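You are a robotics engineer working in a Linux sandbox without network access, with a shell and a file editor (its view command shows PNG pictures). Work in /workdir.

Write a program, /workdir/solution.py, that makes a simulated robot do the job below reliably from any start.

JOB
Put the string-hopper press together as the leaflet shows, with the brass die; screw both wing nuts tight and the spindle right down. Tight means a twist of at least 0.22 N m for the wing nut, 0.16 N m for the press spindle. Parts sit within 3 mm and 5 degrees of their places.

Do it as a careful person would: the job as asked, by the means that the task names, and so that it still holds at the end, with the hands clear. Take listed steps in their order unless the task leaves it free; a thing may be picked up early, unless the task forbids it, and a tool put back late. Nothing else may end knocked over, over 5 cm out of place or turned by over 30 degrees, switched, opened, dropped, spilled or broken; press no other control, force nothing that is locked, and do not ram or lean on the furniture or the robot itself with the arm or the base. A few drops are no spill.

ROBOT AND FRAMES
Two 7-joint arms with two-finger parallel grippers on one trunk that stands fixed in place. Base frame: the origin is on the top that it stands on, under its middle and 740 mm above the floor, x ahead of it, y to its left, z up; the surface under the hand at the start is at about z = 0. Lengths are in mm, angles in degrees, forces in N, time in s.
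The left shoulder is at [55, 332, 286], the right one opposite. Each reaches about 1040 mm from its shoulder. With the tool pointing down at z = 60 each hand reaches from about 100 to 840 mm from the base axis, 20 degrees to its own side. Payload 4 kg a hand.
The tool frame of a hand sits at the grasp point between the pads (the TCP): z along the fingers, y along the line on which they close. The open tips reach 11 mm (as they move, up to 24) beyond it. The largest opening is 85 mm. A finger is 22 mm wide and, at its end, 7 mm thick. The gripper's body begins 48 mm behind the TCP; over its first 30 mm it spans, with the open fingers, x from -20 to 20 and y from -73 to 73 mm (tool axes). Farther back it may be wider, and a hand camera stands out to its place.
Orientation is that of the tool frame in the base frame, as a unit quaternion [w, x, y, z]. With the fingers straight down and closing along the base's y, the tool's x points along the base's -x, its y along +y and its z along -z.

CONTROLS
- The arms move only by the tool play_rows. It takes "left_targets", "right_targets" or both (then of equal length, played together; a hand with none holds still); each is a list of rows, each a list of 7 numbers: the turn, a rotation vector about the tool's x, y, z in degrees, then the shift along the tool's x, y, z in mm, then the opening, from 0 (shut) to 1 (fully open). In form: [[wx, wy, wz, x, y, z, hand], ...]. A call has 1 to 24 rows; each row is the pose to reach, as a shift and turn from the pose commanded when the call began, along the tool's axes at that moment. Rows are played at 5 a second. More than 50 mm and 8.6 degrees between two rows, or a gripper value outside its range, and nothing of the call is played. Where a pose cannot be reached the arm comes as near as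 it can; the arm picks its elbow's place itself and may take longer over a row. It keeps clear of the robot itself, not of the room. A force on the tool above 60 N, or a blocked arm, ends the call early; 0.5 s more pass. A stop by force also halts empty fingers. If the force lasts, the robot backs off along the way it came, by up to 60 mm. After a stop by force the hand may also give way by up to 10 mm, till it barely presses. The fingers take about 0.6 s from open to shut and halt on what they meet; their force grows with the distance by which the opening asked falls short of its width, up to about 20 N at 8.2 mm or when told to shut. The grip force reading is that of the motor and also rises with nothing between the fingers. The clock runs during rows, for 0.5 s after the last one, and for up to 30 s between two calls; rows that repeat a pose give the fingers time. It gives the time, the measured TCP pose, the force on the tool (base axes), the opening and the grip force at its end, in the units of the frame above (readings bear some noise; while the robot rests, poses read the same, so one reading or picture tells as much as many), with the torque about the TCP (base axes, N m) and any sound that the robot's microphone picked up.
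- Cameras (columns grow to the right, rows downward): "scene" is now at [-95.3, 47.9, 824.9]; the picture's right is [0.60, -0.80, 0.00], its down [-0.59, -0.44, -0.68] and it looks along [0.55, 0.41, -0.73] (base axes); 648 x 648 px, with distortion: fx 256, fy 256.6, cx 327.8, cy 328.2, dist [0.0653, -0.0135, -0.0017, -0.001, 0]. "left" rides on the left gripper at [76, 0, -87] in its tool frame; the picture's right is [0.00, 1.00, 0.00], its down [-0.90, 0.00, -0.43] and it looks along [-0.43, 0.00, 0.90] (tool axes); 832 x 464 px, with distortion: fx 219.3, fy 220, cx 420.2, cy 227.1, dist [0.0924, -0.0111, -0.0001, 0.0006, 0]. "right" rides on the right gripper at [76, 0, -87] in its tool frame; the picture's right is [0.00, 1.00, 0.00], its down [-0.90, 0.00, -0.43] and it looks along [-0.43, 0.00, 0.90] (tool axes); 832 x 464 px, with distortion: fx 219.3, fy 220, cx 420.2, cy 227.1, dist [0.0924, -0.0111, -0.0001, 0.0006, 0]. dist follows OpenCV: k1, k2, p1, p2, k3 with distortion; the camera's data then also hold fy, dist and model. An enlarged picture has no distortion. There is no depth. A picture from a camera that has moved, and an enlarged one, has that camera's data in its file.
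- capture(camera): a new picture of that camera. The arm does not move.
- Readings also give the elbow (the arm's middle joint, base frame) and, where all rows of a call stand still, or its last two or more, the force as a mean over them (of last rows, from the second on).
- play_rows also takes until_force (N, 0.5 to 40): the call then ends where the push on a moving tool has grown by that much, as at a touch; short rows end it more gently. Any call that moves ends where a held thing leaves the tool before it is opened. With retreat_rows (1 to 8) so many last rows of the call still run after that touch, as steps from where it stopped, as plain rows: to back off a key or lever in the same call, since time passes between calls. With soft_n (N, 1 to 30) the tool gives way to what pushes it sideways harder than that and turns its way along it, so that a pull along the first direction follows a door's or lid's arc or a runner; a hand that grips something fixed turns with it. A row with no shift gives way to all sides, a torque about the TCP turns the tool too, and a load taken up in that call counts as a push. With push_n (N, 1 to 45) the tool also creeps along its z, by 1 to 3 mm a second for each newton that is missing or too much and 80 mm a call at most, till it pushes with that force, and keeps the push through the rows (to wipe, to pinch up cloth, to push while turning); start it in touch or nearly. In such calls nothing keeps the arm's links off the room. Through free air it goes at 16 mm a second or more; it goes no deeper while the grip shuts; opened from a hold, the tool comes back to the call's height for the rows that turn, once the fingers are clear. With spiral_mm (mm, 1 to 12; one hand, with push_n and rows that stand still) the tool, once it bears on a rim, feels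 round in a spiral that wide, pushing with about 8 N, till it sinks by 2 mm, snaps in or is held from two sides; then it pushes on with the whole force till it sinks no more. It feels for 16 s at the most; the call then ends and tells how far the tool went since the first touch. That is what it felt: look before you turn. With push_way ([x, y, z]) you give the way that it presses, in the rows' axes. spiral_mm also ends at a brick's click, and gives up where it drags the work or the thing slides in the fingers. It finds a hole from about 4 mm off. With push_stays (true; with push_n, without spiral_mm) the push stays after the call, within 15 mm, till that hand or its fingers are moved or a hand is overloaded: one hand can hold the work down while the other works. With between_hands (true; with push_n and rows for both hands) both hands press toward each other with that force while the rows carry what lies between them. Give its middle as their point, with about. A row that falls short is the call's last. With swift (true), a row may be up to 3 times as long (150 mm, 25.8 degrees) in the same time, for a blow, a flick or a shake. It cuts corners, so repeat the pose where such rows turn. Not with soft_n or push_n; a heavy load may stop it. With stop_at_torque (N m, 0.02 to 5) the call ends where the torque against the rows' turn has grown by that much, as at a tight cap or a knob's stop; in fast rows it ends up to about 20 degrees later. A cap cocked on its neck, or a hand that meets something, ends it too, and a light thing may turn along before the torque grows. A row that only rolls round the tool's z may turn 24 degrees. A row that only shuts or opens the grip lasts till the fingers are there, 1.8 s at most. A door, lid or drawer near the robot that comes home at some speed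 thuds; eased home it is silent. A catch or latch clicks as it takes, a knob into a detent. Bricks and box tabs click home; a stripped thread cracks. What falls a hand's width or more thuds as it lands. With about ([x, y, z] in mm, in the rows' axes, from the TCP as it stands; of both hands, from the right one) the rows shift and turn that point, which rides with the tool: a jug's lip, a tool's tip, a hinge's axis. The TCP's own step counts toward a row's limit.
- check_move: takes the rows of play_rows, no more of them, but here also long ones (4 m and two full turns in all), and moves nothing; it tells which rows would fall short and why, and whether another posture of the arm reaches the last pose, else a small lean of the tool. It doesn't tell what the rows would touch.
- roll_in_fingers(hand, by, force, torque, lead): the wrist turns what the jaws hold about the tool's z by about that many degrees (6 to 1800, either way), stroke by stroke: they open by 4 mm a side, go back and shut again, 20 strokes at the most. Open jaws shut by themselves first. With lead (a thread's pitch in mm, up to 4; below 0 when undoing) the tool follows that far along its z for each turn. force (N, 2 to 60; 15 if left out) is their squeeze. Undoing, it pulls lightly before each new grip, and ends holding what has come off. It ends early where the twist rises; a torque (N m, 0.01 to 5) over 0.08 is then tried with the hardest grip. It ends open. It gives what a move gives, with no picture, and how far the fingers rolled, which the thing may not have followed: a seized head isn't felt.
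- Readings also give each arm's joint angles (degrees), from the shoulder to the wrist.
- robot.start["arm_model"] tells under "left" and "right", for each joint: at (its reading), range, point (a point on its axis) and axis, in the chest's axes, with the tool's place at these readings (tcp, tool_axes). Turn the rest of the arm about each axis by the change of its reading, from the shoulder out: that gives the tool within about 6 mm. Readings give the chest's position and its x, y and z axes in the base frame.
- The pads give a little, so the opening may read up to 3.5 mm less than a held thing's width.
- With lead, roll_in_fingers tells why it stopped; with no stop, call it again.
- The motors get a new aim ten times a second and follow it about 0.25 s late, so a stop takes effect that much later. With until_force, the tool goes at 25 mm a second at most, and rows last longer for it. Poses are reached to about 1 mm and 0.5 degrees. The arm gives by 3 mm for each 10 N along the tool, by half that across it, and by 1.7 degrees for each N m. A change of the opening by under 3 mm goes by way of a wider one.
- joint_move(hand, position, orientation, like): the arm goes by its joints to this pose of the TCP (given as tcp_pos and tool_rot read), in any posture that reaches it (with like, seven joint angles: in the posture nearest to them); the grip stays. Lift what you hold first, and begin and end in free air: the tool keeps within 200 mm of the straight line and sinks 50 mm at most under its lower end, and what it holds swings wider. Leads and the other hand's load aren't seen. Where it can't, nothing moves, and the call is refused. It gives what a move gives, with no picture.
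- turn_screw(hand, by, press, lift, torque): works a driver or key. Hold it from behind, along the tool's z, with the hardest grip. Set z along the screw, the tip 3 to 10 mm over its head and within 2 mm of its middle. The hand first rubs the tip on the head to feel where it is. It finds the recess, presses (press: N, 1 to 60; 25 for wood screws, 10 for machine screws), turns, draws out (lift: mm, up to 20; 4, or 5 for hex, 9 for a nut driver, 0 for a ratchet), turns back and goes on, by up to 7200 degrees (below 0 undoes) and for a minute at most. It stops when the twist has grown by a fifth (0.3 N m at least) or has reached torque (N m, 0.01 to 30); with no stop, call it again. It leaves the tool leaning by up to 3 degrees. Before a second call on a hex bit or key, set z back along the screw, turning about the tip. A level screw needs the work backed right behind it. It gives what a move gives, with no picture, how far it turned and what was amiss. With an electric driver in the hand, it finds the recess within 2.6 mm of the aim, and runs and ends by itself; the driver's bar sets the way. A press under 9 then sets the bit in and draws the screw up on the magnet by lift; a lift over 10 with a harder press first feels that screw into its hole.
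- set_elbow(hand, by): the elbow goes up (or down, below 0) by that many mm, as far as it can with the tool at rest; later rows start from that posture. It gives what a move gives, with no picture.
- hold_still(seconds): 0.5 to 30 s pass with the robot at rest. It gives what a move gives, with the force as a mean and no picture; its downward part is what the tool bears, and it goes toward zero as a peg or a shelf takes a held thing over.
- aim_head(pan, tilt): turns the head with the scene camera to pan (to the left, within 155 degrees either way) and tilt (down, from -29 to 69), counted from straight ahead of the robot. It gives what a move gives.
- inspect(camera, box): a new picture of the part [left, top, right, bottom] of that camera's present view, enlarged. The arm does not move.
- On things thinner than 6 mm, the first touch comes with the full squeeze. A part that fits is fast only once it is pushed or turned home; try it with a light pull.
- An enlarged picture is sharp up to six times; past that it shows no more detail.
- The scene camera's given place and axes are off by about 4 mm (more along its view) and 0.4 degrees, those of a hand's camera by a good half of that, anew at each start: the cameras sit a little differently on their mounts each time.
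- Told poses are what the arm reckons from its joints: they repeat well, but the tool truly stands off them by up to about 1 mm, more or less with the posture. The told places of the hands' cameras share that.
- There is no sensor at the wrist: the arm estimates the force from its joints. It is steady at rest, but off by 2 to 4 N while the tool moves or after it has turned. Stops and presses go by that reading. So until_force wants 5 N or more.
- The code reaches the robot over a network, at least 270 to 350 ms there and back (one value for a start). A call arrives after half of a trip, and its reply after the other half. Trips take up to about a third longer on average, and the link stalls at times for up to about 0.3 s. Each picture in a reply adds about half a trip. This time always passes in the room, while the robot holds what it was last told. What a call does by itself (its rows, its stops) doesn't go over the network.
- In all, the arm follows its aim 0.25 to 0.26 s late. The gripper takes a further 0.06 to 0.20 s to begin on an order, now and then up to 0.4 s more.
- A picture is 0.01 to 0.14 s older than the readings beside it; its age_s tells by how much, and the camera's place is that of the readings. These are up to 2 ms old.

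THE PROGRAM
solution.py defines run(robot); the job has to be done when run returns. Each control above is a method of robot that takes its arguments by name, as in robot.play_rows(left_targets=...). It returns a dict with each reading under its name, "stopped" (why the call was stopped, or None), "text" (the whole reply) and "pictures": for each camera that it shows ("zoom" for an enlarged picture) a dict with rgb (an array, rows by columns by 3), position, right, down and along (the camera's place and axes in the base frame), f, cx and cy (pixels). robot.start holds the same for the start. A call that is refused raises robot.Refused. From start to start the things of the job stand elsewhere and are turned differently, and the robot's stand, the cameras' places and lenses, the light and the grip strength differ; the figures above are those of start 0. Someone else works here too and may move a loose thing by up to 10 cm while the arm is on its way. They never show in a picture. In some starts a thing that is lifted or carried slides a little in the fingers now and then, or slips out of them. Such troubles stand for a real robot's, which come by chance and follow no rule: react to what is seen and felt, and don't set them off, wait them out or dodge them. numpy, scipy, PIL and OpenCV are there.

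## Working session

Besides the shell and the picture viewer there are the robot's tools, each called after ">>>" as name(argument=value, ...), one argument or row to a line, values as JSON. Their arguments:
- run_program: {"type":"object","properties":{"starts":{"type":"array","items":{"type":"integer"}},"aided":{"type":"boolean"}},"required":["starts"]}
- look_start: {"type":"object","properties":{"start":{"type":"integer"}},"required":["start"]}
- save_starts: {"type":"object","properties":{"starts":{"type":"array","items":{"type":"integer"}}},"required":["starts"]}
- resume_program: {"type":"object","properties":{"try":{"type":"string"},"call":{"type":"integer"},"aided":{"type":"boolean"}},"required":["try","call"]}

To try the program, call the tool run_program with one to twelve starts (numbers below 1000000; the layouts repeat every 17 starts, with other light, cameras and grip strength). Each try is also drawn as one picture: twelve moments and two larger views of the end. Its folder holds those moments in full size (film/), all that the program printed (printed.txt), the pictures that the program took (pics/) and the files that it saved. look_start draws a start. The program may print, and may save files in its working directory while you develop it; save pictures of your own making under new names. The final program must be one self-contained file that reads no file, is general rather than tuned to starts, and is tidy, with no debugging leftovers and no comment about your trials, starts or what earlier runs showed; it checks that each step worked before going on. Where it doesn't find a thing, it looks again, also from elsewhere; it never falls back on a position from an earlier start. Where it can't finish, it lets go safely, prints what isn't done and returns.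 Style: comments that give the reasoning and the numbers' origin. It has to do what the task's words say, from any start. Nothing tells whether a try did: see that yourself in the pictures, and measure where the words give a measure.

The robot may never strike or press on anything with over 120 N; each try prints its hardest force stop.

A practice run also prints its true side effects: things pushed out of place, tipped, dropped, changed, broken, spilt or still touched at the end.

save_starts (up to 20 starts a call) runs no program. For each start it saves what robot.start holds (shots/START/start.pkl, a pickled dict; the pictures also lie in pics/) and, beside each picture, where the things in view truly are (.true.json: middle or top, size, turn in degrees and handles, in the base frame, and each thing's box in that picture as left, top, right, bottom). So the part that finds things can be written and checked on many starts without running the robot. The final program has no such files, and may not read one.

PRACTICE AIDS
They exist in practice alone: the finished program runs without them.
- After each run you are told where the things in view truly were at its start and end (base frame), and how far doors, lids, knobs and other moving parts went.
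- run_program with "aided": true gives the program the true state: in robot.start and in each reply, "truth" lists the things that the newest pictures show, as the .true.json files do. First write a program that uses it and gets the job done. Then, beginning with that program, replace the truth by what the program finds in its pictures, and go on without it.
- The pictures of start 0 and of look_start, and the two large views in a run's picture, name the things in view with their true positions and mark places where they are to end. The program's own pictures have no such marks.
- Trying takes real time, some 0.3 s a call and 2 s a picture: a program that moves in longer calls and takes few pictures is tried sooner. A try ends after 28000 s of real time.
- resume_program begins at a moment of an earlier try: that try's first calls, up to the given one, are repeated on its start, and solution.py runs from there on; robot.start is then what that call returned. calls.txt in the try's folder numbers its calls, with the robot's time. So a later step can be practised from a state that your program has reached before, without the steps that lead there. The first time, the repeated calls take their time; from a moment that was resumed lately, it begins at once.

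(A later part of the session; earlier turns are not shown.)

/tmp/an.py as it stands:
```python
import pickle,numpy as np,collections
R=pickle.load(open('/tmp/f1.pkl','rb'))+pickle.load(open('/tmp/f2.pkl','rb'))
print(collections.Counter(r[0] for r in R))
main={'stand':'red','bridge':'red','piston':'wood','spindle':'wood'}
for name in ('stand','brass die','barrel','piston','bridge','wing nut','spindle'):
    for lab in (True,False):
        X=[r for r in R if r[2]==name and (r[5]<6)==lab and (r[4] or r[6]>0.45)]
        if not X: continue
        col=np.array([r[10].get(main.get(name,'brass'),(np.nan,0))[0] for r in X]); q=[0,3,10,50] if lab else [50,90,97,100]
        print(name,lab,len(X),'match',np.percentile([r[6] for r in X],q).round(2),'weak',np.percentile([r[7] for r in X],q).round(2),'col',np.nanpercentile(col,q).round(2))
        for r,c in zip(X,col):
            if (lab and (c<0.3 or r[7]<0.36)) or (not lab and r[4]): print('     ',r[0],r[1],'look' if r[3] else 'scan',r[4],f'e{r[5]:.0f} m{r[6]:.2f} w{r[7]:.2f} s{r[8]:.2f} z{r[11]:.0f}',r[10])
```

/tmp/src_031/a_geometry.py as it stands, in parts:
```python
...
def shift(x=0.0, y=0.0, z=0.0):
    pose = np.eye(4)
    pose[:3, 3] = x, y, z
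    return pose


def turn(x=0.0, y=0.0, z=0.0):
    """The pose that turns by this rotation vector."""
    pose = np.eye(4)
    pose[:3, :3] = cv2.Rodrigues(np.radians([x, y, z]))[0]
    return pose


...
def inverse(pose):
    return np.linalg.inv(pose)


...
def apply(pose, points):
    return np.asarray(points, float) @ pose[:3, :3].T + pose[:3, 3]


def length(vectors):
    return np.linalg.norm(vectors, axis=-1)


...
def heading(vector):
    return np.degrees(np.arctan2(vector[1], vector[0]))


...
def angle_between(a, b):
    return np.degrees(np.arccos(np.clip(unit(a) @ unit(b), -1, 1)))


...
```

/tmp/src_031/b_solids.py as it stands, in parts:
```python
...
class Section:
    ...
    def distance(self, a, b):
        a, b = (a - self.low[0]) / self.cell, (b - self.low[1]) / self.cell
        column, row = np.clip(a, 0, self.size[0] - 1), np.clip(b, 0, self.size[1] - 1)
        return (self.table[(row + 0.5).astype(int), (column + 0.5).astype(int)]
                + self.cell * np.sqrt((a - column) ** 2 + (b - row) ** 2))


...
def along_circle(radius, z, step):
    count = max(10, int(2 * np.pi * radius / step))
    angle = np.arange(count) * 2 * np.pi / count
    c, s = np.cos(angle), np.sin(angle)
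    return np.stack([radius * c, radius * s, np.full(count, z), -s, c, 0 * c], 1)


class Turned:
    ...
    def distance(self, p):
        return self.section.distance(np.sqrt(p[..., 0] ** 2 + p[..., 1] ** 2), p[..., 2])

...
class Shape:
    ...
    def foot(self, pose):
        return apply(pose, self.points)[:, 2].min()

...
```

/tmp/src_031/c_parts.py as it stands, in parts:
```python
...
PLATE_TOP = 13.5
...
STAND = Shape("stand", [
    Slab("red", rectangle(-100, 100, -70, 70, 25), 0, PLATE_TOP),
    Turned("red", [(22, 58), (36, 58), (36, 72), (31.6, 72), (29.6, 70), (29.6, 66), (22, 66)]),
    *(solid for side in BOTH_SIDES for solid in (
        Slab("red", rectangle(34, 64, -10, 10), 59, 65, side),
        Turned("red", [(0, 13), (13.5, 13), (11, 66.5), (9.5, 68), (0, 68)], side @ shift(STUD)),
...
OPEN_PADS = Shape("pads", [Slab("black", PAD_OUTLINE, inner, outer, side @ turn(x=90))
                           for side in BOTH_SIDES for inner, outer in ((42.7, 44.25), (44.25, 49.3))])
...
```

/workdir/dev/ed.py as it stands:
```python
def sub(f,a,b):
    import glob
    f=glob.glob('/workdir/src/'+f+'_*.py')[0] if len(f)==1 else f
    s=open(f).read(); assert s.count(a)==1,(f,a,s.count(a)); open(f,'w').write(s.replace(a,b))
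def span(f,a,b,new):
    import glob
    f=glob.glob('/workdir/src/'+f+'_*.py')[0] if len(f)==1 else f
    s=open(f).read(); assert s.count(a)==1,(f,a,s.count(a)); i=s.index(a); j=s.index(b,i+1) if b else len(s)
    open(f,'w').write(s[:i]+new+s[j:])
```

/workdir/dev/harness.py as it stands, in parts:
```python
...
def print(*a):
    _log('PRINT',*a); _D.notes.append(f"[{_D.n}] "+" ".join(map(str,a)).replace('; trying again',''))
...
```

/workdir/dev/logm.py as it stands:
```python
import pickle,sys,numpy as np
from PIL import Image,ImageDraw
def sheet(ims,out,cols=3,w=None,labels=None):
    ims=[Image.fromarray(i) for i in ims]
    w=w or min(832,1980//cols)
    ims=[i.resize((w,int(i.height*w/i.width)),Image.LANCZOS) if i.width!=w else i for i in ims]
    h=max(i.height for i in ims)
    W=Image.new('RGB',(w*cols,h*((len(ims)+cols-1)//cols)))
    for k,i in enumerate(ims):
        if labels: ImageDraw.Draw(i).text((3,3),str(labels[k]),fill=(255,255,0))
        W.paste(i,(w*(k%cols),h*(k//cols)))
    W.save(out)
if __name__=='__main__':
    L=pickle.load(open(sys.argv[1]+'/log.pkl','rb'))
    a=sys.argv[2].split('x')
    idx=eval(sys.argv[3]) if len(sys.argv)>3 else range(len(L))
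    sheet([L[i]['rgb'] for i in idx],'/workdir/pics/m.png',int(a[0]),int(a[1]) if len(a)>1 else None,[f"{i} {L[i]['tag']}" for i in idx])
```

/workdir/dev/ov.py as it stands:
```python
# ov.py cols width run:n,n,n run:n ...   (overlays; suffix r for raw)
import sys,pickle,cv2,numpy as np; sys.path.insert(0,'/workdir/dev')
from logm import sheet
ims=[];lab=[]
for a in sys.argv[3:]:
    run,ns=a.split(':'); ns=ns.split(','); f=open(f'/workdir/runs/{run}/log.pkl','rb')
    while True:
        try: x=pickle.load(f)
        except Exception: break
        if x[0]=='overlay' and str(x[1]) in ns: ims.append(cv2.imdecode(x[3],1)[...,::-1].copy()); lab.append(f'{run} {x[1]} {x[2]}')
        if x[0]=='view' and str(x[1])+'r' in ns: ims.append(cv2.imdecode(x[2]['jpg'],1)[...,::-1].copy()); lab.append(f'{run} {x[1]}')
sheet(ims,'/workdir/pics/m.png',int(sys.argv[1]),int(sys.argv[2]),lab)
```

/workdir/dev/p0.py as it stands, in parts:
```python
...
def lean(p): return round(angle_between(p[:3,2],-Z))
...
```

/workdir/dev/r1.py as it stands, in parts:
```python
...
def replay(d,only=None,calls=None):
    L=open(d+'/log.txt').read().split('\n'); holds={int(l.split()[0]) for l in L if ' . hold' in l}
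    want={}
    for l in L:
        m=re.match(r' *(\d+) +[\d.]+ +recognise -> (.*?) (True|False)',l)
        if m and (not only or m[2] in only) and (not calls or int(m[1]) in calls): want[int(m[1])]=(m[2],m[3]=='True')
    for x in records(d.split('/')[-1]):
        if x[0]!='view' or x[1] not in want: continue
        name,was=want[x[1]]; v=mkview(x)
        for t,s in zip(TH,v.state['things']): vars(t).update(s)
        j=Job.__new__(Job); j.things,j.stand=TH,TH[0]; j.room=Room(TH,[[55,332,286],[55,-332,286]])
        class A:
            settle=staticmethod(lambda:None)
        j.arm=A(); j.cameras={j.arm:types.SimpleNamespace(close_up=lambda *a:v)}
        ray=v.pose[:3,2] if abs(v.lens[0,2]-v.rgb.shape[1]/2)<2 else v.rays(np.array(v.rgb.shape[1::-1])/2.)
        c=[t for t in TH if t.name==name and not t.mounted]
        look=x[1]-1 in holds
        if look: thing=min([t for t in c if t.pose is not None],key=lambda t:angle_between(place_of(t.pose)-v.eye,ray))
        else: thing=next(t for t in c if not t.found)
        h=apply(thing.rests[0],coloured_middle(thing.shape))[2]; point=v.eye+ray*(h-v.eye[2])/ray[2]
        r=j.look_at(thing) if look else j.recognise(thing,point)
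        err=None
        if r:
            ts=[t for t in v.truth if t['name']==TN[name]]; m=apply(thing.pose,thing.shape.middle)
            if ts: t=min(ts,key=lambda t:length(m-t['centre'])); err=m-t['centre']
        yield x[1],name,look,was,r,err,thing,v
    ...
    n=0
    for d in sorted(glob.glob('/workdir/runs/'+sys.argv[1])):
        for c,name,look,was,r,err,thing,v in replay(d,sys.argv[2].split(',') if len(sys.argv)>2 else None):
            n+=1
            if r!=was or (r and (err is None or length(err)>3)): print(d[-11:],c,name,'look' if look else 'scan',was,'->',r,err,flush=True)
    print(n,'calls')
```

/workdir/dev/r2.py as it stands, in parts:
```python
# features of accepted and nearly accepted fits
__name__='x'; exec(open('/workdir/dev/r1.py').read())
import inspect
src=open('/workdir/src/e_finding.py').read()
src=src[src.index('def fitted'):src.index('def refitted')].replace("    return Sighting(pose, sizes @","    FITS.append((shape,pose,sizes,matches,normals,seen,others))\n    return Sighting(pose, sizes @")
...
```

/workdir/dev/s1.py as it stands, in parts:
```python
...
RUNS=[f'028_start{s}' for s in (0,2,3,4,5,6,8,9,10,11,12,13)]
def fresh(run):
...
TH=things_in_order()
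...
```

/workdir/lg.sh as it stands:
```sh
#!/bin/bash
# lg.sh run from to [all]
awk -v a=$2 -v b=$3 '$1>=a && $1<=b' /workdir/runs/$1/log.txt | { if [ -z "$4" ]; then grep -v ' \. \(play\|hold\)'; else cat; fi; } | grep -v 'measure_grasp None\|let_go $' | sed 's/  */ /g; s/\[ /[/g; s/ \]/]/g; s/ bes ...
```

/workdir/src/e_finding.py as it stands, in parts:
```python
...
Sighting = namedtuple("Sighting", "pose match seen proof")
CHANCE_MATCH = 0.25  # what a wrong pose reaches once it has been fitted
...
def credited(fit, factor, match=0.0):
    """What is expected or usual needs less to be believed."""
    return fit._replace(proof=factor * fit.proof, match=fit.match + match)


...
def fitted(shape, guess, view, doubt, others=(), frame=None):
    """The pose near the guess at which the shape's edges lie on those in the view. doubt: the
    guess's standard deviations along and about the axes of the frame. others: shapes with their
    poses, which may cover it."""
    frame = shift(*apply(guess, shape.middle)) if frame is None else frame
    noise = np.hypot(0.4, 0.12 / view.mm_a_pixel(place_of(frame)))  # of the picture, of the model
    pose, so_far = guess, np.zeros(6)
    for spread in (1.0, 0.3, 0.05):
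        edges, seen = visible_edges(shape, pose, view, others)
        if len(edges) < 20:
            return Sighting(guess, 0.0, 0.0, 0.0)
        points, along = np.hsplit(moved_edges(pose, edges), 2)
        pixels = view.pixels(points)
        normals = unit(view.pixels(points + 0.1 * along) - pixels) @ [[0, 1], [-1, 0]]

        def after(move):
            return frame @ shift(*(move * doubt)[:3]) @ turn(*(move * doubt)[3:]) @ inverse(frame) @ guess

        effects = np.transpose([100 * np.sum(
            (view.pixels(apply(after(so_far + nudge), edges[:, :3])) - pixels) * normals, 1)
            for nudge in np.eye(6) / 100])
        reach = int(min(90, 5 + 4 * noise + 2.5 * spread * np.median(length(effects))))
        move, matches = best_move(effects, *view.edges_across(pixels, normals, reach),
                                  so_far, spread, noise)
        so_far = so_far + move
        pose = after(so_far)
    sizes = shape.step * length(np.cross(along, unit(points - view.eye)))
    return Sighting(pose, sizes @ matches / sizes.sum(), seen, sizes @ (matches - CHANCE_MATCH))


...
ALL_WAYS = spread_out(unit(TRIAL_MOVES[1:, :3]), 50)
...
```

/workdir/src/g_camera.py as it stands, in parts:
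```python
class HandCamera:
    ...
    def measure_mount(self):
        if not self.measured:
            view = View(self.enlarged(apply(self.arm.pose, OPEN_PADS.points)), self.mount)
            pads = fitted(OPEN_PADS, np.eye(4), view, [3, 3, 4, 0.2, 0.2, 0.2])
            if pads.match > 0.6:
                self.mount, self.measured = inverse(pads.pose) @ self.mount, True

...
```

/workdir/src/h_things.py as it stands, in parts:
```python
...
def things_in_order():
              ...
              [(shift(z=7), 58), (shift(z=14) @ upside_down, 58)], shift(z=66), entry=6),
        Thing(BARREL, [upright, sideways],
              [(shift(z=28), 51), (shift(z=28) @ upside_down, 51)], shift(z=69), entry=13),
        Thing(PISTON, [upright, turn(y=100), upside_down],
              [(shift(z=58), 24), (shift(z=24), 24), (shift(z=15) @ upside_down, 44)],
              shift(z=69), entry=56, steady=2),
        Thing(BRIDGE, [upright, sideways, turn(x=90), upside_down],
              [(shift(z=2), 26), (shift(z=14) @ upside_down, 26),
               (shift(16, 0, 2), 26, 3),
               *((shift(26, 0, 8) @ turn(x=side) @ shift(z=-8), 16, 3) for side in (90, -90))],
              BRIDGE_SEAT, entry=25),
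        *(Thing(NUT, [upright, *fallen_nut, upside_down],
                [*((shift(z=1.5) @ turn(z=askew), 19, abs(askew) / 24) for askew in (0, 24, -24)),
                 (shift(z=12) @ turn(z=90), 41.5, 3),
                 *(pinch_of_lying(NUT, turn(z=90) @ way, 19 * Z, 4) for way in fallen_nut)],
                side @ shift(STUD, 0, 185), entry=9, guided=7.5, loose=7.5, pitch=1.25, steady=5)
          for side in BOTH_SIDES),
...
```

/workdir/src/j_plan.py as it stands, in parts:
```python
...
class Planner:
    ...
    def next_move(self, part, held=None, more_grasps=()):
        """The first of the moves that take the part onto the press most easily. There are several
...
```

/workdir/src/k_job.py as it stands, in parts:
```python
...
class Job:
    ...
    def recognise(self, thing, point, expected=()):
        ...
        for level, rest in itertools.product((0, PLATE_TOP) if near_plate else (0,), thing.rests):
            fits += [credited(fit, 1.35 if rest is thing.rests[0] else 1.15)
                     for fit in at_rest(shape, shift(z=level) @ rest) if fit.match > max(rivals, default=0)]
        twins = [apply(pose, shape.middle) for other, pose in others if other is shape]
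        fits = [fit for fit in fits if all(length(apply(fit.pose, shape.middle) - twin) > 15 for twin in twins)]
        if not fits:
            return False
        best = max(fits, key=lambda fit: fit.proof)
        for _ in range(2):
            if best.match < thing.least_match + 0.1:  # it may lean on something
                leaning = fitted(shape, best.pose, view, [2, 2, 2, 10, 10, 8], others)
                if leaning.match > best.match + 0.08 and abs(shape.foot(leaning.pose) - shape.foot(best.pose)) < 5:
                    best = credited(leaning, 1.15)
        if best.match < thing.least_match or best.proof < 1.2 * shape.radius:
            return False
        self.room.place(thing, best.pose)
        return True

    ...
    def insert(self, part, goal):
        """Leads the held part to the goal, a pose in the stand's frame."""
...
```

```bash
cd /workdir && python3 /tmp/an.py | cut -c1-170 | tail -n +81 | head -40; grep -h "pads" runs/03[12]*/log.txt | sed 's/  */ /g' | head -40;  ./lg.sh 032_start72 0 19 1 | cut -c1-200 | sed 's/ F \[[^]]*\] T \[[^]]*\]//'
```

```text
spindle True 82 match [0.41 0.43 0.44 0.54] weak [0.18 0.19 0.27 0.41] col [0.   0.41 0.57 0.77]
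      031_start37 51 scan True e2 m0.52 w0.31 s1.00 z15 {'wood': (0.56, 101)}
      031_start37 443 look True e1 m0.50 w0.35 s0.64 z17 {'wood': (0.58, 30)}
      031_start39 51 scan True e4 m0.49 w0.31 s1.00 z14 {'wood': (0.84, 101)}
      031_start39 388 look True e1 m0.49 w0.31 s0.64 z16 {'wood': (0.66, 30)}
      031_start43 387 look True e0 m0.43 w0.40 s0.80 z154 {'wood': (-0.0, 97)}
      031_start44 418 look True e1 m0.54 w0.18 s0.82 z17 {'wood': (0.83, 77)}
      031_start44 421 look True e3 m0.43 w0.19 s0.63 z14 {'wood': (0.94, 22)}
      031_start44 442 look True e1 m0.53 w0.31 s1.00 z18 {'wood': (0.76, 91)}
      031_start44 445 look True e1 m0.43 w0.26 s0.63 z17 {'wood': (0.89, 26)}
      031_start44 449 look True e2 m0.48 w0.36 s0.66 z19 {'wood': (0.91, 30)}
      031_start44 455 look True e4 m0.41 w0.31 s0.67 z19 {'wood': (0.69, 38)}
      031_start44 459 look True e2 m0.48 w0.31 s0.89 z14 {'wood': (0.84, 66)}
      031_start44 475 look True e4 m0.45 w0.23 s0.67 z12 {'wood': (0.89, 33)}
      031_start44 479 look True e1 m0.50 w0.34 s0.90 z18 {'wood': (0.85, 67)}
      031_start44 485 look True e3 m0.46 w0.29 s0.66 z22 {'wood': (0.74, 33)}
      031_start44 495 look True e5 m0.43 w0.20 s0.67 z25 {'wood': (0.77, 34)}
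      031_start44 499 look True e1 m0.53 w0.35 s0.88 z18 {'wood': (0.83, 67)}
      031_start44 505 look True e6 m0.48 w0.31 s0.66 z27 {'wood': (0.75, 33)}
      031_start44 512 look True e2 m0.44 w0.27 s0.66 z19 {'wood': (0.87, 32)}
      031_start44 518 look True e5 m0.45 w0.29 s0.67 z12 {'wood': (0.88, 33)}
      031_start44 522 look True e0 m0.48 w0.32 s0.89 z18 {'wood': (0.83, 68)}
      031_start44 528 look True e4 m0.43 w0.21 s0.66 z23 {'wood': (0.79, 32)}
      031_start44 531 look True e3 m0.44 w0.27 s0.64 z13 {'wood': (0.83, 32)}
      031_start44 552 look True e1 m0.53 w0.30 s1.00 z17 {'wood': (0.82, 91)}
      031_start44 555 look True e1 m0.43 w0.26 s0.63 z17 {'wood': (0.89, 21)}
      031_start44 560 look False e4 m0.45 w0.30 s0.49 z13 {'wood': (0.95, 16)}
      031_start44 576 look True e0 m0.54 w0.32 s1.00 z18 {'wood': (0.83, 91)}
      031_start44 579 look True e3 m0.45 w0.19 s0.63 z13 {'wood': (0.9, 25)}
      031_start46 455 look True e1 m0.45 w0.31 s0.63 z17 {'wood': (0.61, 30)}
      031_start47 440 look True e1 m0.59 w0.34 s0.94 z17 {'wood': (0.85, 72)}
      031_start47 443 look True e1 m0.50 w0.31 s0.64 z17 {'wood': (0.68, 30)}
spindle False 2 match [0.5  0.55 0.55 0.56] weak [0.28 0.38 0.4  0.41] col [-0.14  0.47  0.57  0.62]
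      032_start72 28 scan True e7 m0.56 w0.41 s1.00 z14 {'wood': (0.62, 101)}
 6 15.3 pads [2.6 0.3 1.7] [ 0. -0. -0.] 0.81
 6 15.2 pads [ 2. 0.9 -2. ] [ 0. -0.1 0. ] 0.85
 6 15.1 pads [-1. 1.5 2.9] [ 0.1 -0. 0.1] 0.79
 6 14.6 pads [ 1.3 -1.3 1.3] [ 0.1 -0.1 0.1] 0.82
 391 771.7 pads [ 2.9 0.1 -0.5] [ 0.1 -0. -0.1] 0.83
 7 17.4 pads [ 3.8 0.2 -3.6] [ 0. -0. 0.] 0.89
 6 14.5 pads [-0.1 0.5 0.5] [ 0. 0.1 -0. ] 0.82
 163 249.2 pads [-0.2 -0. -2.8] [ 0.2 0.1 -0.1] 0.83
 6 15.7 pads [-0.5 -0.3 1.1] [ 0.1 -0. -0.1] 0.83
 66 133.3 pads [-3.9 -0.3 0.5] [ 0. -0.1 0. ] 0.84
 6 14.9 pads [ 2.8 -1.5 -1. ] [ 0.1 0.1 -0. ] 0.82
 300 562.5 pads [-0.6 -1. -3.6] [-0.1 -0.1 0.1] 0.84
 7 18.7 pads [-2.3 -2.6 0.4] [-0.1 -0.1 0. ] 0.88
 168 262.8 pads [-1. -1.1 2.2] [-0.1 0.1 0.1] 0.84
 6 15.0 pads [-1.1 -3.6 -2.8] [ 0.3 -0.1 -0.1] 0.87
 6 14.5 pads [ 0.2 -1.1 -2.1] [-0.2 0. 0.2] 0.8
 6 16.0 pads [ 1.1 -0.2 -3.7] [-0. 0.1 0. ] 0.84
 6 15.1 pads [ 0.9 -0.3 -1.5] [-0. -0. 0.] 0.79
 7 17.4 pads [ 3.3 2.3 -1.1] [ 0.1 0. -0.1] 0.88
 6 15.2 pads [-2.6 0.4 2.7] [0.1 0. 0.1] 0.81
 7 18.9 pads [1.6 3.9 0.5] [-0.1 0. -0. ] 0.42
 31 52.3 pads [ 1.5 3.9 -7.2] [-0.2 0. -0. ] 0.86
 276 423.8 pads [ 0.3 -1.7 4.1] [ 0. -0. 0.] 0.79
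 1 4.2 . play [449.3 -482.5 353.9] w 85.2 q [18 19 56 82 -15 87 -142]
 2 7.5 . play [449.3 -482.5 353.9] w 85.2 q [18 19 56 82 -15 87 -142]
 3 8.9 . hold [449.3 -482.4 354.] w 85.2 q [18 19 56 82 -15 87 -142]
 4 13.2 . play [454.7 -209.6 358.] w 85.2 q [35 14 24 82 -5 85 -74]
 5 17.4 . play [293.3 4.1 360.1] w 85.2 q [53 13 -3 82 1 85 -1]
 6 18.9 . hold [293.3 3.8 360.5] w 85.2 q [53 13 -3 82 1 85 -1]
 7 18.9 pads [1.6 3.9 0.5] [-0.1 0. -0.] 0.42
 8 21.0 . play [334.2 -24.9 360.3] w 85.2 q [47 13 -1 82 0 85 7]
 9 22.5 . hold [333.9 -24.8 360.2] w 85.2 q [47 13 -1 82 0 85 7]
 11 24.5 . play [265.2 -37.9 359.8] w 85.2 q [51 6 -4 90 1 84 0]
 12 26.0 . hold [265.3 -37.7 360.] w 85.2 q [51 6 -4 90 0 84 0]
 14 28.0 . play [293.8 4.9 360.5] w 85.2 q [51 14 -4 81 1 86 0]
 15 29.3 . hold [294. 5.1 360.3] w 85.2 q [51 13 -4 81 1 86 0]
 17 29.3 recognise -> stand True [238.9 -221. 0.7] h89.8 l0.3 m0.54 s0.85 p599 n3 | true [235. -215. 97.] y89.0 t0 err [3.6 -5.6 0.7]
 18 29.3 recognise -> brass die True [402. -205.8 -5.2] h0.8 l0.6 m0.61 s1.00 p240 n11 | true [370. -481. 8.] y74.0 t0 err [32.3 274.2 -6.7]
 19 29.3 recognise -> barrel True [394.5 -173.6 6.9] h-0.8 l0.3 m0.75 s1.00 p300 n7 | true [388. -172. 28.] y-55.0 t0 err [6.5 -1.4 6.9]
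```

```bash
cd /workdir && ./lg.sh 032_start72 380 450 | cut -c1-190 | grep "next_move\|PRINT\|refused\|recognise\|measure_"; python3 dev/ov.py 3 520 032_start72:313,387,397,405,415,435
```

```text
 382 540.0 PRINT bridge: TESTDROP; trying again
 387 546.0 recognise -> bridge True [130.8 -216.9 -1.7] h69.8 l3.4 m0.59 s0.89 p277 n27 | true [135. -217. 20.] y-111.0 t12 err [-3.6 -0.2 -10.7]
 389 546.0 next_move -> left w26 c3 [126.7 -232.6 24.9] h69.8 l176.6 => [235.4 -198.7 195.9] h-90.6 l180.0 True
 393 554.7 recognise -> bridge False [132.9 -215. 1.6] h69.6 l1.7 m0.57 s0.84 p241 n28 | true [135. -217. 20.] y-111.0 t12 err [-2. 1.6 -7.4]
 393 554.7 PRINT bridge: it is not where it was; trying again
 397 561.3 recognise -> bridge True [132.7 -215.2 0.8] h69.7 l0.2 m0.58 s0.90 p269 n27 | true [135. -217. 20.] y-111.0 t12 err [-2.2 1.8 -8.2]
 399 561.3 next_move -> left w26 c3 [128. -228.2 29.5] h69.7 l165.0 => [235.1 -228.5 197.9] h89.4 l165.0 True
 401 568.3 PRINT bridge: the arm fell short of its pose; trying again
 405 572.8 recognise -> bridge True [130. -214.4 25.6] h69.2 l86.5 m0.57 s0.87 p200 n27 | true [135. -217. 20.] y-111.0 t12 err [5.3 -1.3 6.2]
 407 572.8 next_move -> left w16 c3 [128.8 -236.9 45.1] h-112.8 l150.6 => [171. 76.9 64.8] h45.0 l120.0 False
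 415 592.1 recognise -> bridge True [134.1 -214.8 22.2] h-110.8 l179.8 m0.68 s0.81 p169 n26 | true [135. -217. 20.] y-111.0 t12 err [-0.9 2.2 -8.8]
 415 592.1 PRINT bridge: it is not where it was; trying again
 419 598.4 recognise -> bridge True [134.1 -215.4 21.6] h-110.7 l179.1 m0.74 s0.77 p248 n25 | true [135. -217. 20.] y-111.0 t12 err [-0.7 1.7 -9.4]
 423 598.4 next_move -> left w26 c0.0 [134. -215.6 32.4] h69.3 l179.1 => [375.3 -134.7 32.7] h-75.0 l180.0 False
 432 620.7 recognise -> bridge True [132.8 -216.4 20.5] h-110.6 l177.9 m0.75 s0.77 p179 n26 | true [135. -217. 20.] y-111.0 t12 err [-2. 0.9 -11.2]
 435 625.6 recognise -> bridge True [133. -216.5 20.6] h-110.6 l177.5 m0.69 s1.00 p195 n26 | true [135. -217. 20.] y-111.0 t12 err [-1.8 0.9 -10.4]
 440 633.0 next_move -> left w26 c0.0 [132.1 -216.3 30.2] h69.2 l177.4 => [376. -134.3 31.7] h-45.1 l179.9 False
 450 655.8 recognise -> bridge True [374.8 -134. -1.1] h134.4 l0.0 m0.72 s1.00 p319 n13 | true [376. -134. 11.] y134.0 t0 err [-1.3 0. -1.1]
```

View /workdir/pics/m.png

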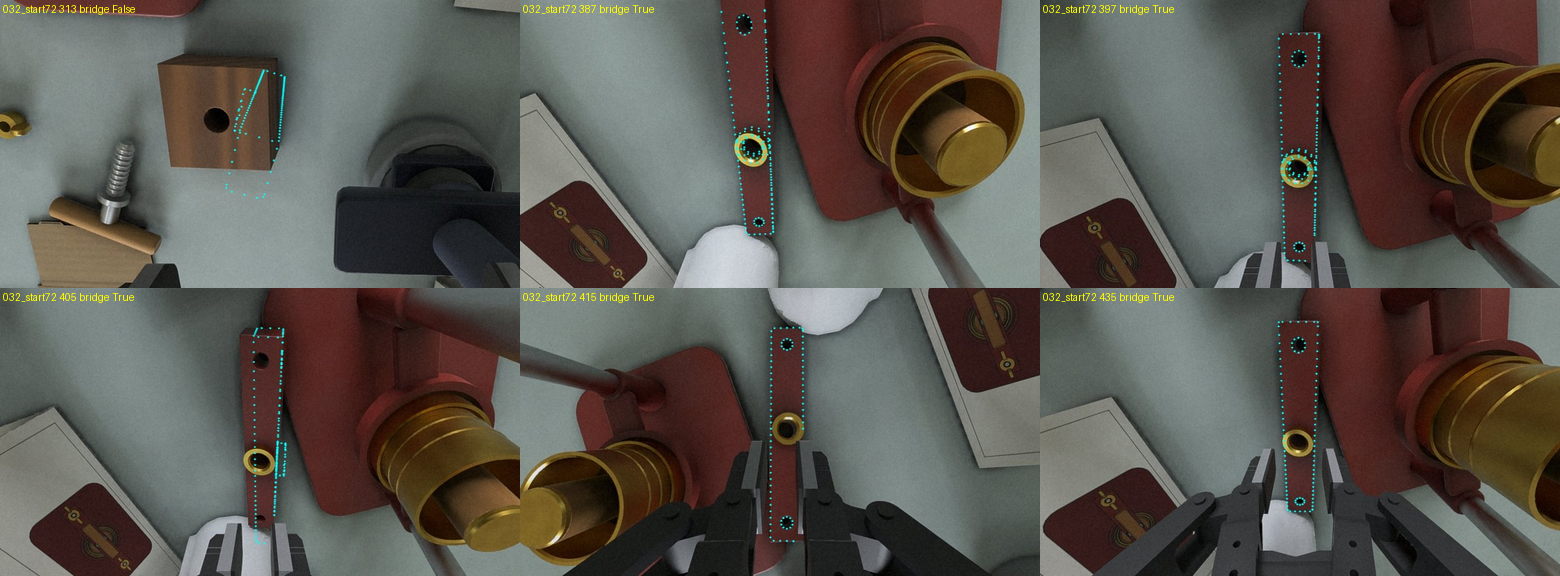

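```bash
cd /workdir && python3 - <<'EOF'
import sys; sys.path.insert(0,'dev')
from ed import *
sub('e','''    return Sighting(pose, sizes @ matches / sizes.sum(), seen, sizes @ (matches - CHANCE_MATCH))
''','''    # Any long lines match the sides of a long thing, so edges of every direction have to agree.
    by_direction = sizes * (along_circle(1, 0, 0.3)[:, :2] @ normals.T) ** 2
    match = min(sizes @ matches / sizes.sum(), (by_direction @ matches / by_direction.sum(1)).min() + 0.2)
    return Sighting(pose, match, seen, sizes.sum() * (match - CHANCE_MATCH))
''')
sub('g','''            pads = fitted(OPEN_PADS, np.eye(4), view, [3, 3, 4, 0.2, 0.2, 0.2])
''','''            pads = max((fitted(OPEN_PADS, shift(*5 * way), view, [3, 3, 4, 0.2, 0.2, 0.2])
                        for way in (0 * Z, *ALL_WAYS[:6])), key=lambda fit: fit.match)
''')
s=open('src/e_finding.py').read().rstrip('\n')+'''


def leaning_sightings(shape, pose, rest, view, others):
    """Fits round a poor one: the thing may lean on something, or rest otherwise than was thought."""
    turned = turn(z=heading(pose[:, 0])) @ rest
    rested = shift(*apply(pose, shape.middle) - apply(turned, shape.middle)) @ turned
    starts = [pose, *(rested @ shift(shape.radius * along) for along in (0, -0.12, 0.12, -0.24, 0.24))]
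    fits = [fitted(shape, start, view, [3, 3, 3, 7, 7, 5], others) for start in starts]
    return [fit for fit in fits if fit.seen > 0.6 and abs(shape.foot(fit.pose) - shape.foot(pose)) < 6]


'''
open('src/e_finding.py','w').write(s)
span('k','''        for _ in range(2):
            if best.match <''','''        if best.match < thing.least_match or''','''        for _ in range(2):
            if abs(best.match - thing.least_match) < 0.15 or best.pose[2, 2] < -0.9:
                leaning = leaning_sightings(shape, best.pose, thing.rests[0], view, others)
                best = max([best, *(credited(fit, 1.1) for fit in leaning)], key=lambda fit: fit.proof)
''')
sub('h','''               (shift(16, 0, 2), 26, 3),''','''               (shift(16, 0, 2), 26, 3), (shift(z=17.5) @ turn(z=90), 25, 5),''')
sub('dev/r1.py',"if r!=was or (r and (err is None or length(err)>3)): print(d[-11:],c,name,'look' if look else 'scan',was,'->',r,err,flush=True)",
 "if r!=was or (r and (err is None or length(err)>3 or abs(v.tilt-angle_between(thing.pose[:3,2],Z))>6)): print(d[-11:],c,name,'look' if look else 'scan',was,'->',r,*((err,v.tilt,round(angle_between(thing.pose[:3,2],Z))) if r else ()),flush=True)")
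sub('dev/r1.py',"err=m-t['centre']","err=m-t['centre']; v.tilt=t['tilt']")
sub('dev/r1.py',"        err=None\n","        err=None; v.tilt=0\n")
sub('dev/r1.py',"if len(sys.argv)>2 else None)","if len(sys.argv)>2 else None,eval(sys.argv[3]) if len(sys.argv)>3 else None)")
EOF
cat > /tmp/t.py <<'EOF'
__name__='x'; exec(open('/workdir/dev/r1.py').read())
for run,calls in (('032_start51',(24,300,324,336,360,370)),('032_start53',(306,310,314)),('032_start59',(305,309,313)),('032_start61',(208,210,216,220)),('032_start72',(313,387,393,397,405,415,419,432,435))):
    for c,name,look,was,r,err,thing,v in replay('/workdir/runs/'+run,None,calls):
        print(run,c,name,look,was,'->',r,*((err,v.tilt,round(angle_between(thing.pose[:3,2],Z))) if r else ()))
EOF
time python3 /tmp/t.py
```

```text
032_start51 24 bridge False True -> False
032_start51 300 wing nut False False -> True [ 0.1  0.8 -0.1] 180 180
032_start51 324 wing nut False False -> True [ 0.1  0.7 -0.3] 180 180
032_start51 336 wing nut False False -> True [-0.1  0.8 -0.1] 180 180
032_start51 360 wing nut False False -> True [-0.   0.9 -0.1] 180 180
032_start51 370 wing nut False False -> True [-0.4  1.  -0.1] 180 180
032_start53 306 bridge False True -> True [-0.   0.8 -1.4] 0 0
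032_start53 310 bridge True True -> True [-0.   1.  -0.7] 0 0
032_start53 314 bridge True True -> True [ 0.   1.1 -0.5] 0 0
032_start59 305 bridge True True -> False
032_start59 309 bridge True True -> True [ 1.3 -0.3  0.5] 0 1
032_start59 313 bridge True True -> True [ 1.2 -0.2  0.6] 0 1
032_start61 208 bridge True False -> False
032_start61 210 bridge False True -> False
032_start61 216 bridge False True -> False
032_start61 220 bridge True True -> False
032_start72 313 bridge False False -> False
032_start72 387 bridge True True -> True [ -3.7  -0.3 -10.9] 12 3
032_start72 393 bridge True False -> False
032_start72 397 bridge True True -> True [-2.2  1.7 -8.1] 12 0
032_start72 405 bridge True True -> True [-1.3  0.3 -1.9] 12 12
032_start72 415 bridge True True -> True [-1.   0.6 -1.3] 12 10
032_start72 419 bridge True True -> True [-1.2  0.3 -2.6] 12 8
032_start72 432 bridge True True -> True [ -2.    0.9 -10.5] 12 178
032_start72 435 bridge True True -> True [ -1.8   0.9 -10.5] 12 178
real	0m33.477s
user	0m33.275s
sys	0m0.160s
```

```bash
cd /workdir && python3 - <<'EOF'
import sys; sys.path.insert(0,'dev')
from ed import *
sub('e','''    return [fit for fit in fits if fit.seen > 0.6 and abs(shape.foot(fit.pose) - shape.foot(pose)) < 6]''','''    return [fit for fit in fits
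            if fit.seen > 0.6 and abs(shape.foot(fit.pose) - shape.foot(pose)) < 2 + shape.radius / 8]''')
sub('e','[3, 3, 3, 7, 7, 5], others) for start','[3, 3, 4, 7, 7, 5], others) for start')
EOF
python3 /tmp/t.py | tail -16 & cat > /tmp/t2.py <<'EOF'
__name__='x'; exec(open('/workdir/dev/s1.py').read())
rng=np.random.default_rng(0)
for run in RUNS:
    out=[]
    for k in range(5):
        arms,room,pl=fresh(run); part=TH[4]
        for t in TH[1:4]: t.mounted=True; t.pose=TH[0].pose@t.seat
        y=rng.choice([-1,1])*rng.uniform(40,68); a=rng.normal()*10; rest=part.rests[0 if k<4 else 2]
        part.pose=TH[0].pose@shift(rng.normal()*20,y,PLATE_TOP+.6)@turn(z=a)@rest
        if STAND.distance(apply(inverse(TH[0].pose)@part.pose,part.shape.points)).min()<0: continue
        try: m=pl.next_move(part); r=f'w{m.grasp.width:.0f}c{m.grasp.cost:.0f}l{lean(m.start)}{"P" if m.to_press else ""}'
        except Trouble: r='FAIL'
        out.append(f'{abs(y):.0f}{"s" if k==4 else ""}:{r}')
    print(run[9:],*out,flush=True)
EOF
timeout 500 python3 /tmp/t2.py; wait
```

```text
0 48:w25c5l15P 63:w25c5l15P 55:w25c5l15P 45s:FAIL
2 48:w25c5l15P 59:w25c5l15P 51:w25c5l15P 58:w25c5l15P 44s:FAIL
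3 54:w25c5l15P 50:w25c5l45P 49:w25c5l15P 46:w25c5l75P 62s:w25c5l30P
032_start59 305 bridge True True -> False
032_start59 309 bridge True True -> True [ 1.3 -0.3  0.5] 0 1
032_start59 313 bridge True True -> True [ 1.2 -0.2  0.6] 0 1
032_start61 208 bridge True False -> False
032_start61 210 bridge False True -> False
032_start61 216 bridge False True -> False
032_start61 220 bridge True True -> False
032_start72 313 bridge False False -> False
032_start72 387 bridge True True -> True [ -3.7  -0.2 -10.9] 12 3
032_start72 393 bridge True False -> False
032_start72 397 bridge True True -> True [-2.2  1.7 -8.1] 12 0
032_start72 405 bridge True True -> True [-1.3  0.3 -1.9] 12 12
032_start72 415 bridge True True -> True [-1.3  0.7 -1.1] 12 8
032_start72 419 bridge True True -> True [-1.2  0.3 -2.4] 12 8
032_start72 432 bridge True True -> True [-1.1  1.  -1.1] 12 12
032_start72 435 bridge True True -> True [ -1.8   0.9 -10.5] 12 178
4 62:w25c5l15P 51:w25c5l45P 48:w25c5l15P 66s:w38c8l0
5 66:w25c5l15P 54:w25c5l15P 67:w25c5l15P 54:w25c5l15P 61s:w25c5l30
6 67:w25c5l15P 63:w25c5l15P 62s:w32c8l0
8 52:w25c5l15P 60:w25c5l15P 40:w25c5l60P 66:w25c5l15P 50s:w32c8l0
9 56:w25c5l15P 56:w26c8l45 52:w25c5l15P 67s:w25c5l45P
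10 64:w25c5l15P 65:w25c5l15P 63:w25c5l15P 42:w25c5l45P 66s:w40c8l0
11 42:w25c5l60P 67:w25c5l15P 50:w25c5l15P 45s:w42c8l0
12 67:w25c5l15P 64:w26c3l30P 60:w25c5l15P 65:w25c5l15P 55s:w26c8l0
13 67:w25c5l15P 67:w25c5l15P 45:w25c5l15P 57:w25c5l15P 54s:w20c8l0
```

```bash
cd /workdir; ls; wc -l src/*.py; cat mk.sh; ls dev; ls runs | tail -30
```

```text
dev
lay.py
lg.sh
mk.sh
pics
runs
shots
solution.py
src
start0
   78 src/a_geometry.py
  184 src/b_solids.py
   74 src/c_parts.py
   97 src/d_views.py
  194 src/e_finding.py
  194 src/f_arm.py
   44 src/g_camera.py
  113 src/h_things.py
  141 src/i_room.py
  169 src/j_plan.py
  410 src/k_job.py
 1698 total
#!/bin/bash
# usage: mk.sh [until] [try call]
cd /workdir; cat src/*.py dev/harness.py > solution.py
echo "UNTIL=${1:-0}; DROP=${DROP:-0}" >> solution.py
if [ -n "$2" ]; then echo "RESUME=('$2',$3)" >> solution.py; else echo "RESUME=None" >> solution.py; fi
python3 -c "import solution" && python3 -m pyflakes solution.py 2>/dev/null | head
ba.py
ba1.pkl
ba2.pkl
collect.py
data.py
ed.py
h1.py
harness.py
logm.py
m1.py
m2.py
m3.py
m4.py
m5.py
m6.py
m7.py
meas.py
mont.py
mounts.pkl
mv.py
ov.py
p0.py
p1.py
p2.py
p3.py
q1.py
q2.py
q3.py
r1.py
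r2.py
s1.py
s2.py
s3.py
v1.py
v2.py
v3.py
v4.py
v5.py
v6.py
v7.py
v8.py
v9.py
x1.py
x10.py
x11.py
x12.py
x13.py
x2.py
x3.py
x4.py
x5.py
x6.py
x7.py
x8.py
x9.py
xlib.py
y1.py
z1.py
z2.py
028_start0
028_start10
028_start11
028_start12
028_start13
028_start2
028_start3
028_start4
028_start5
028_start6
028_start8
028_start9
029_start8
030_start3
031_start37
031_start39
031_start40
031_start42
031_start43
031_start44
031_start46
031_start47
031_start55
031_start62
032_start51
032_start53
032_start59
032_start60
032_start61
032_start72
```

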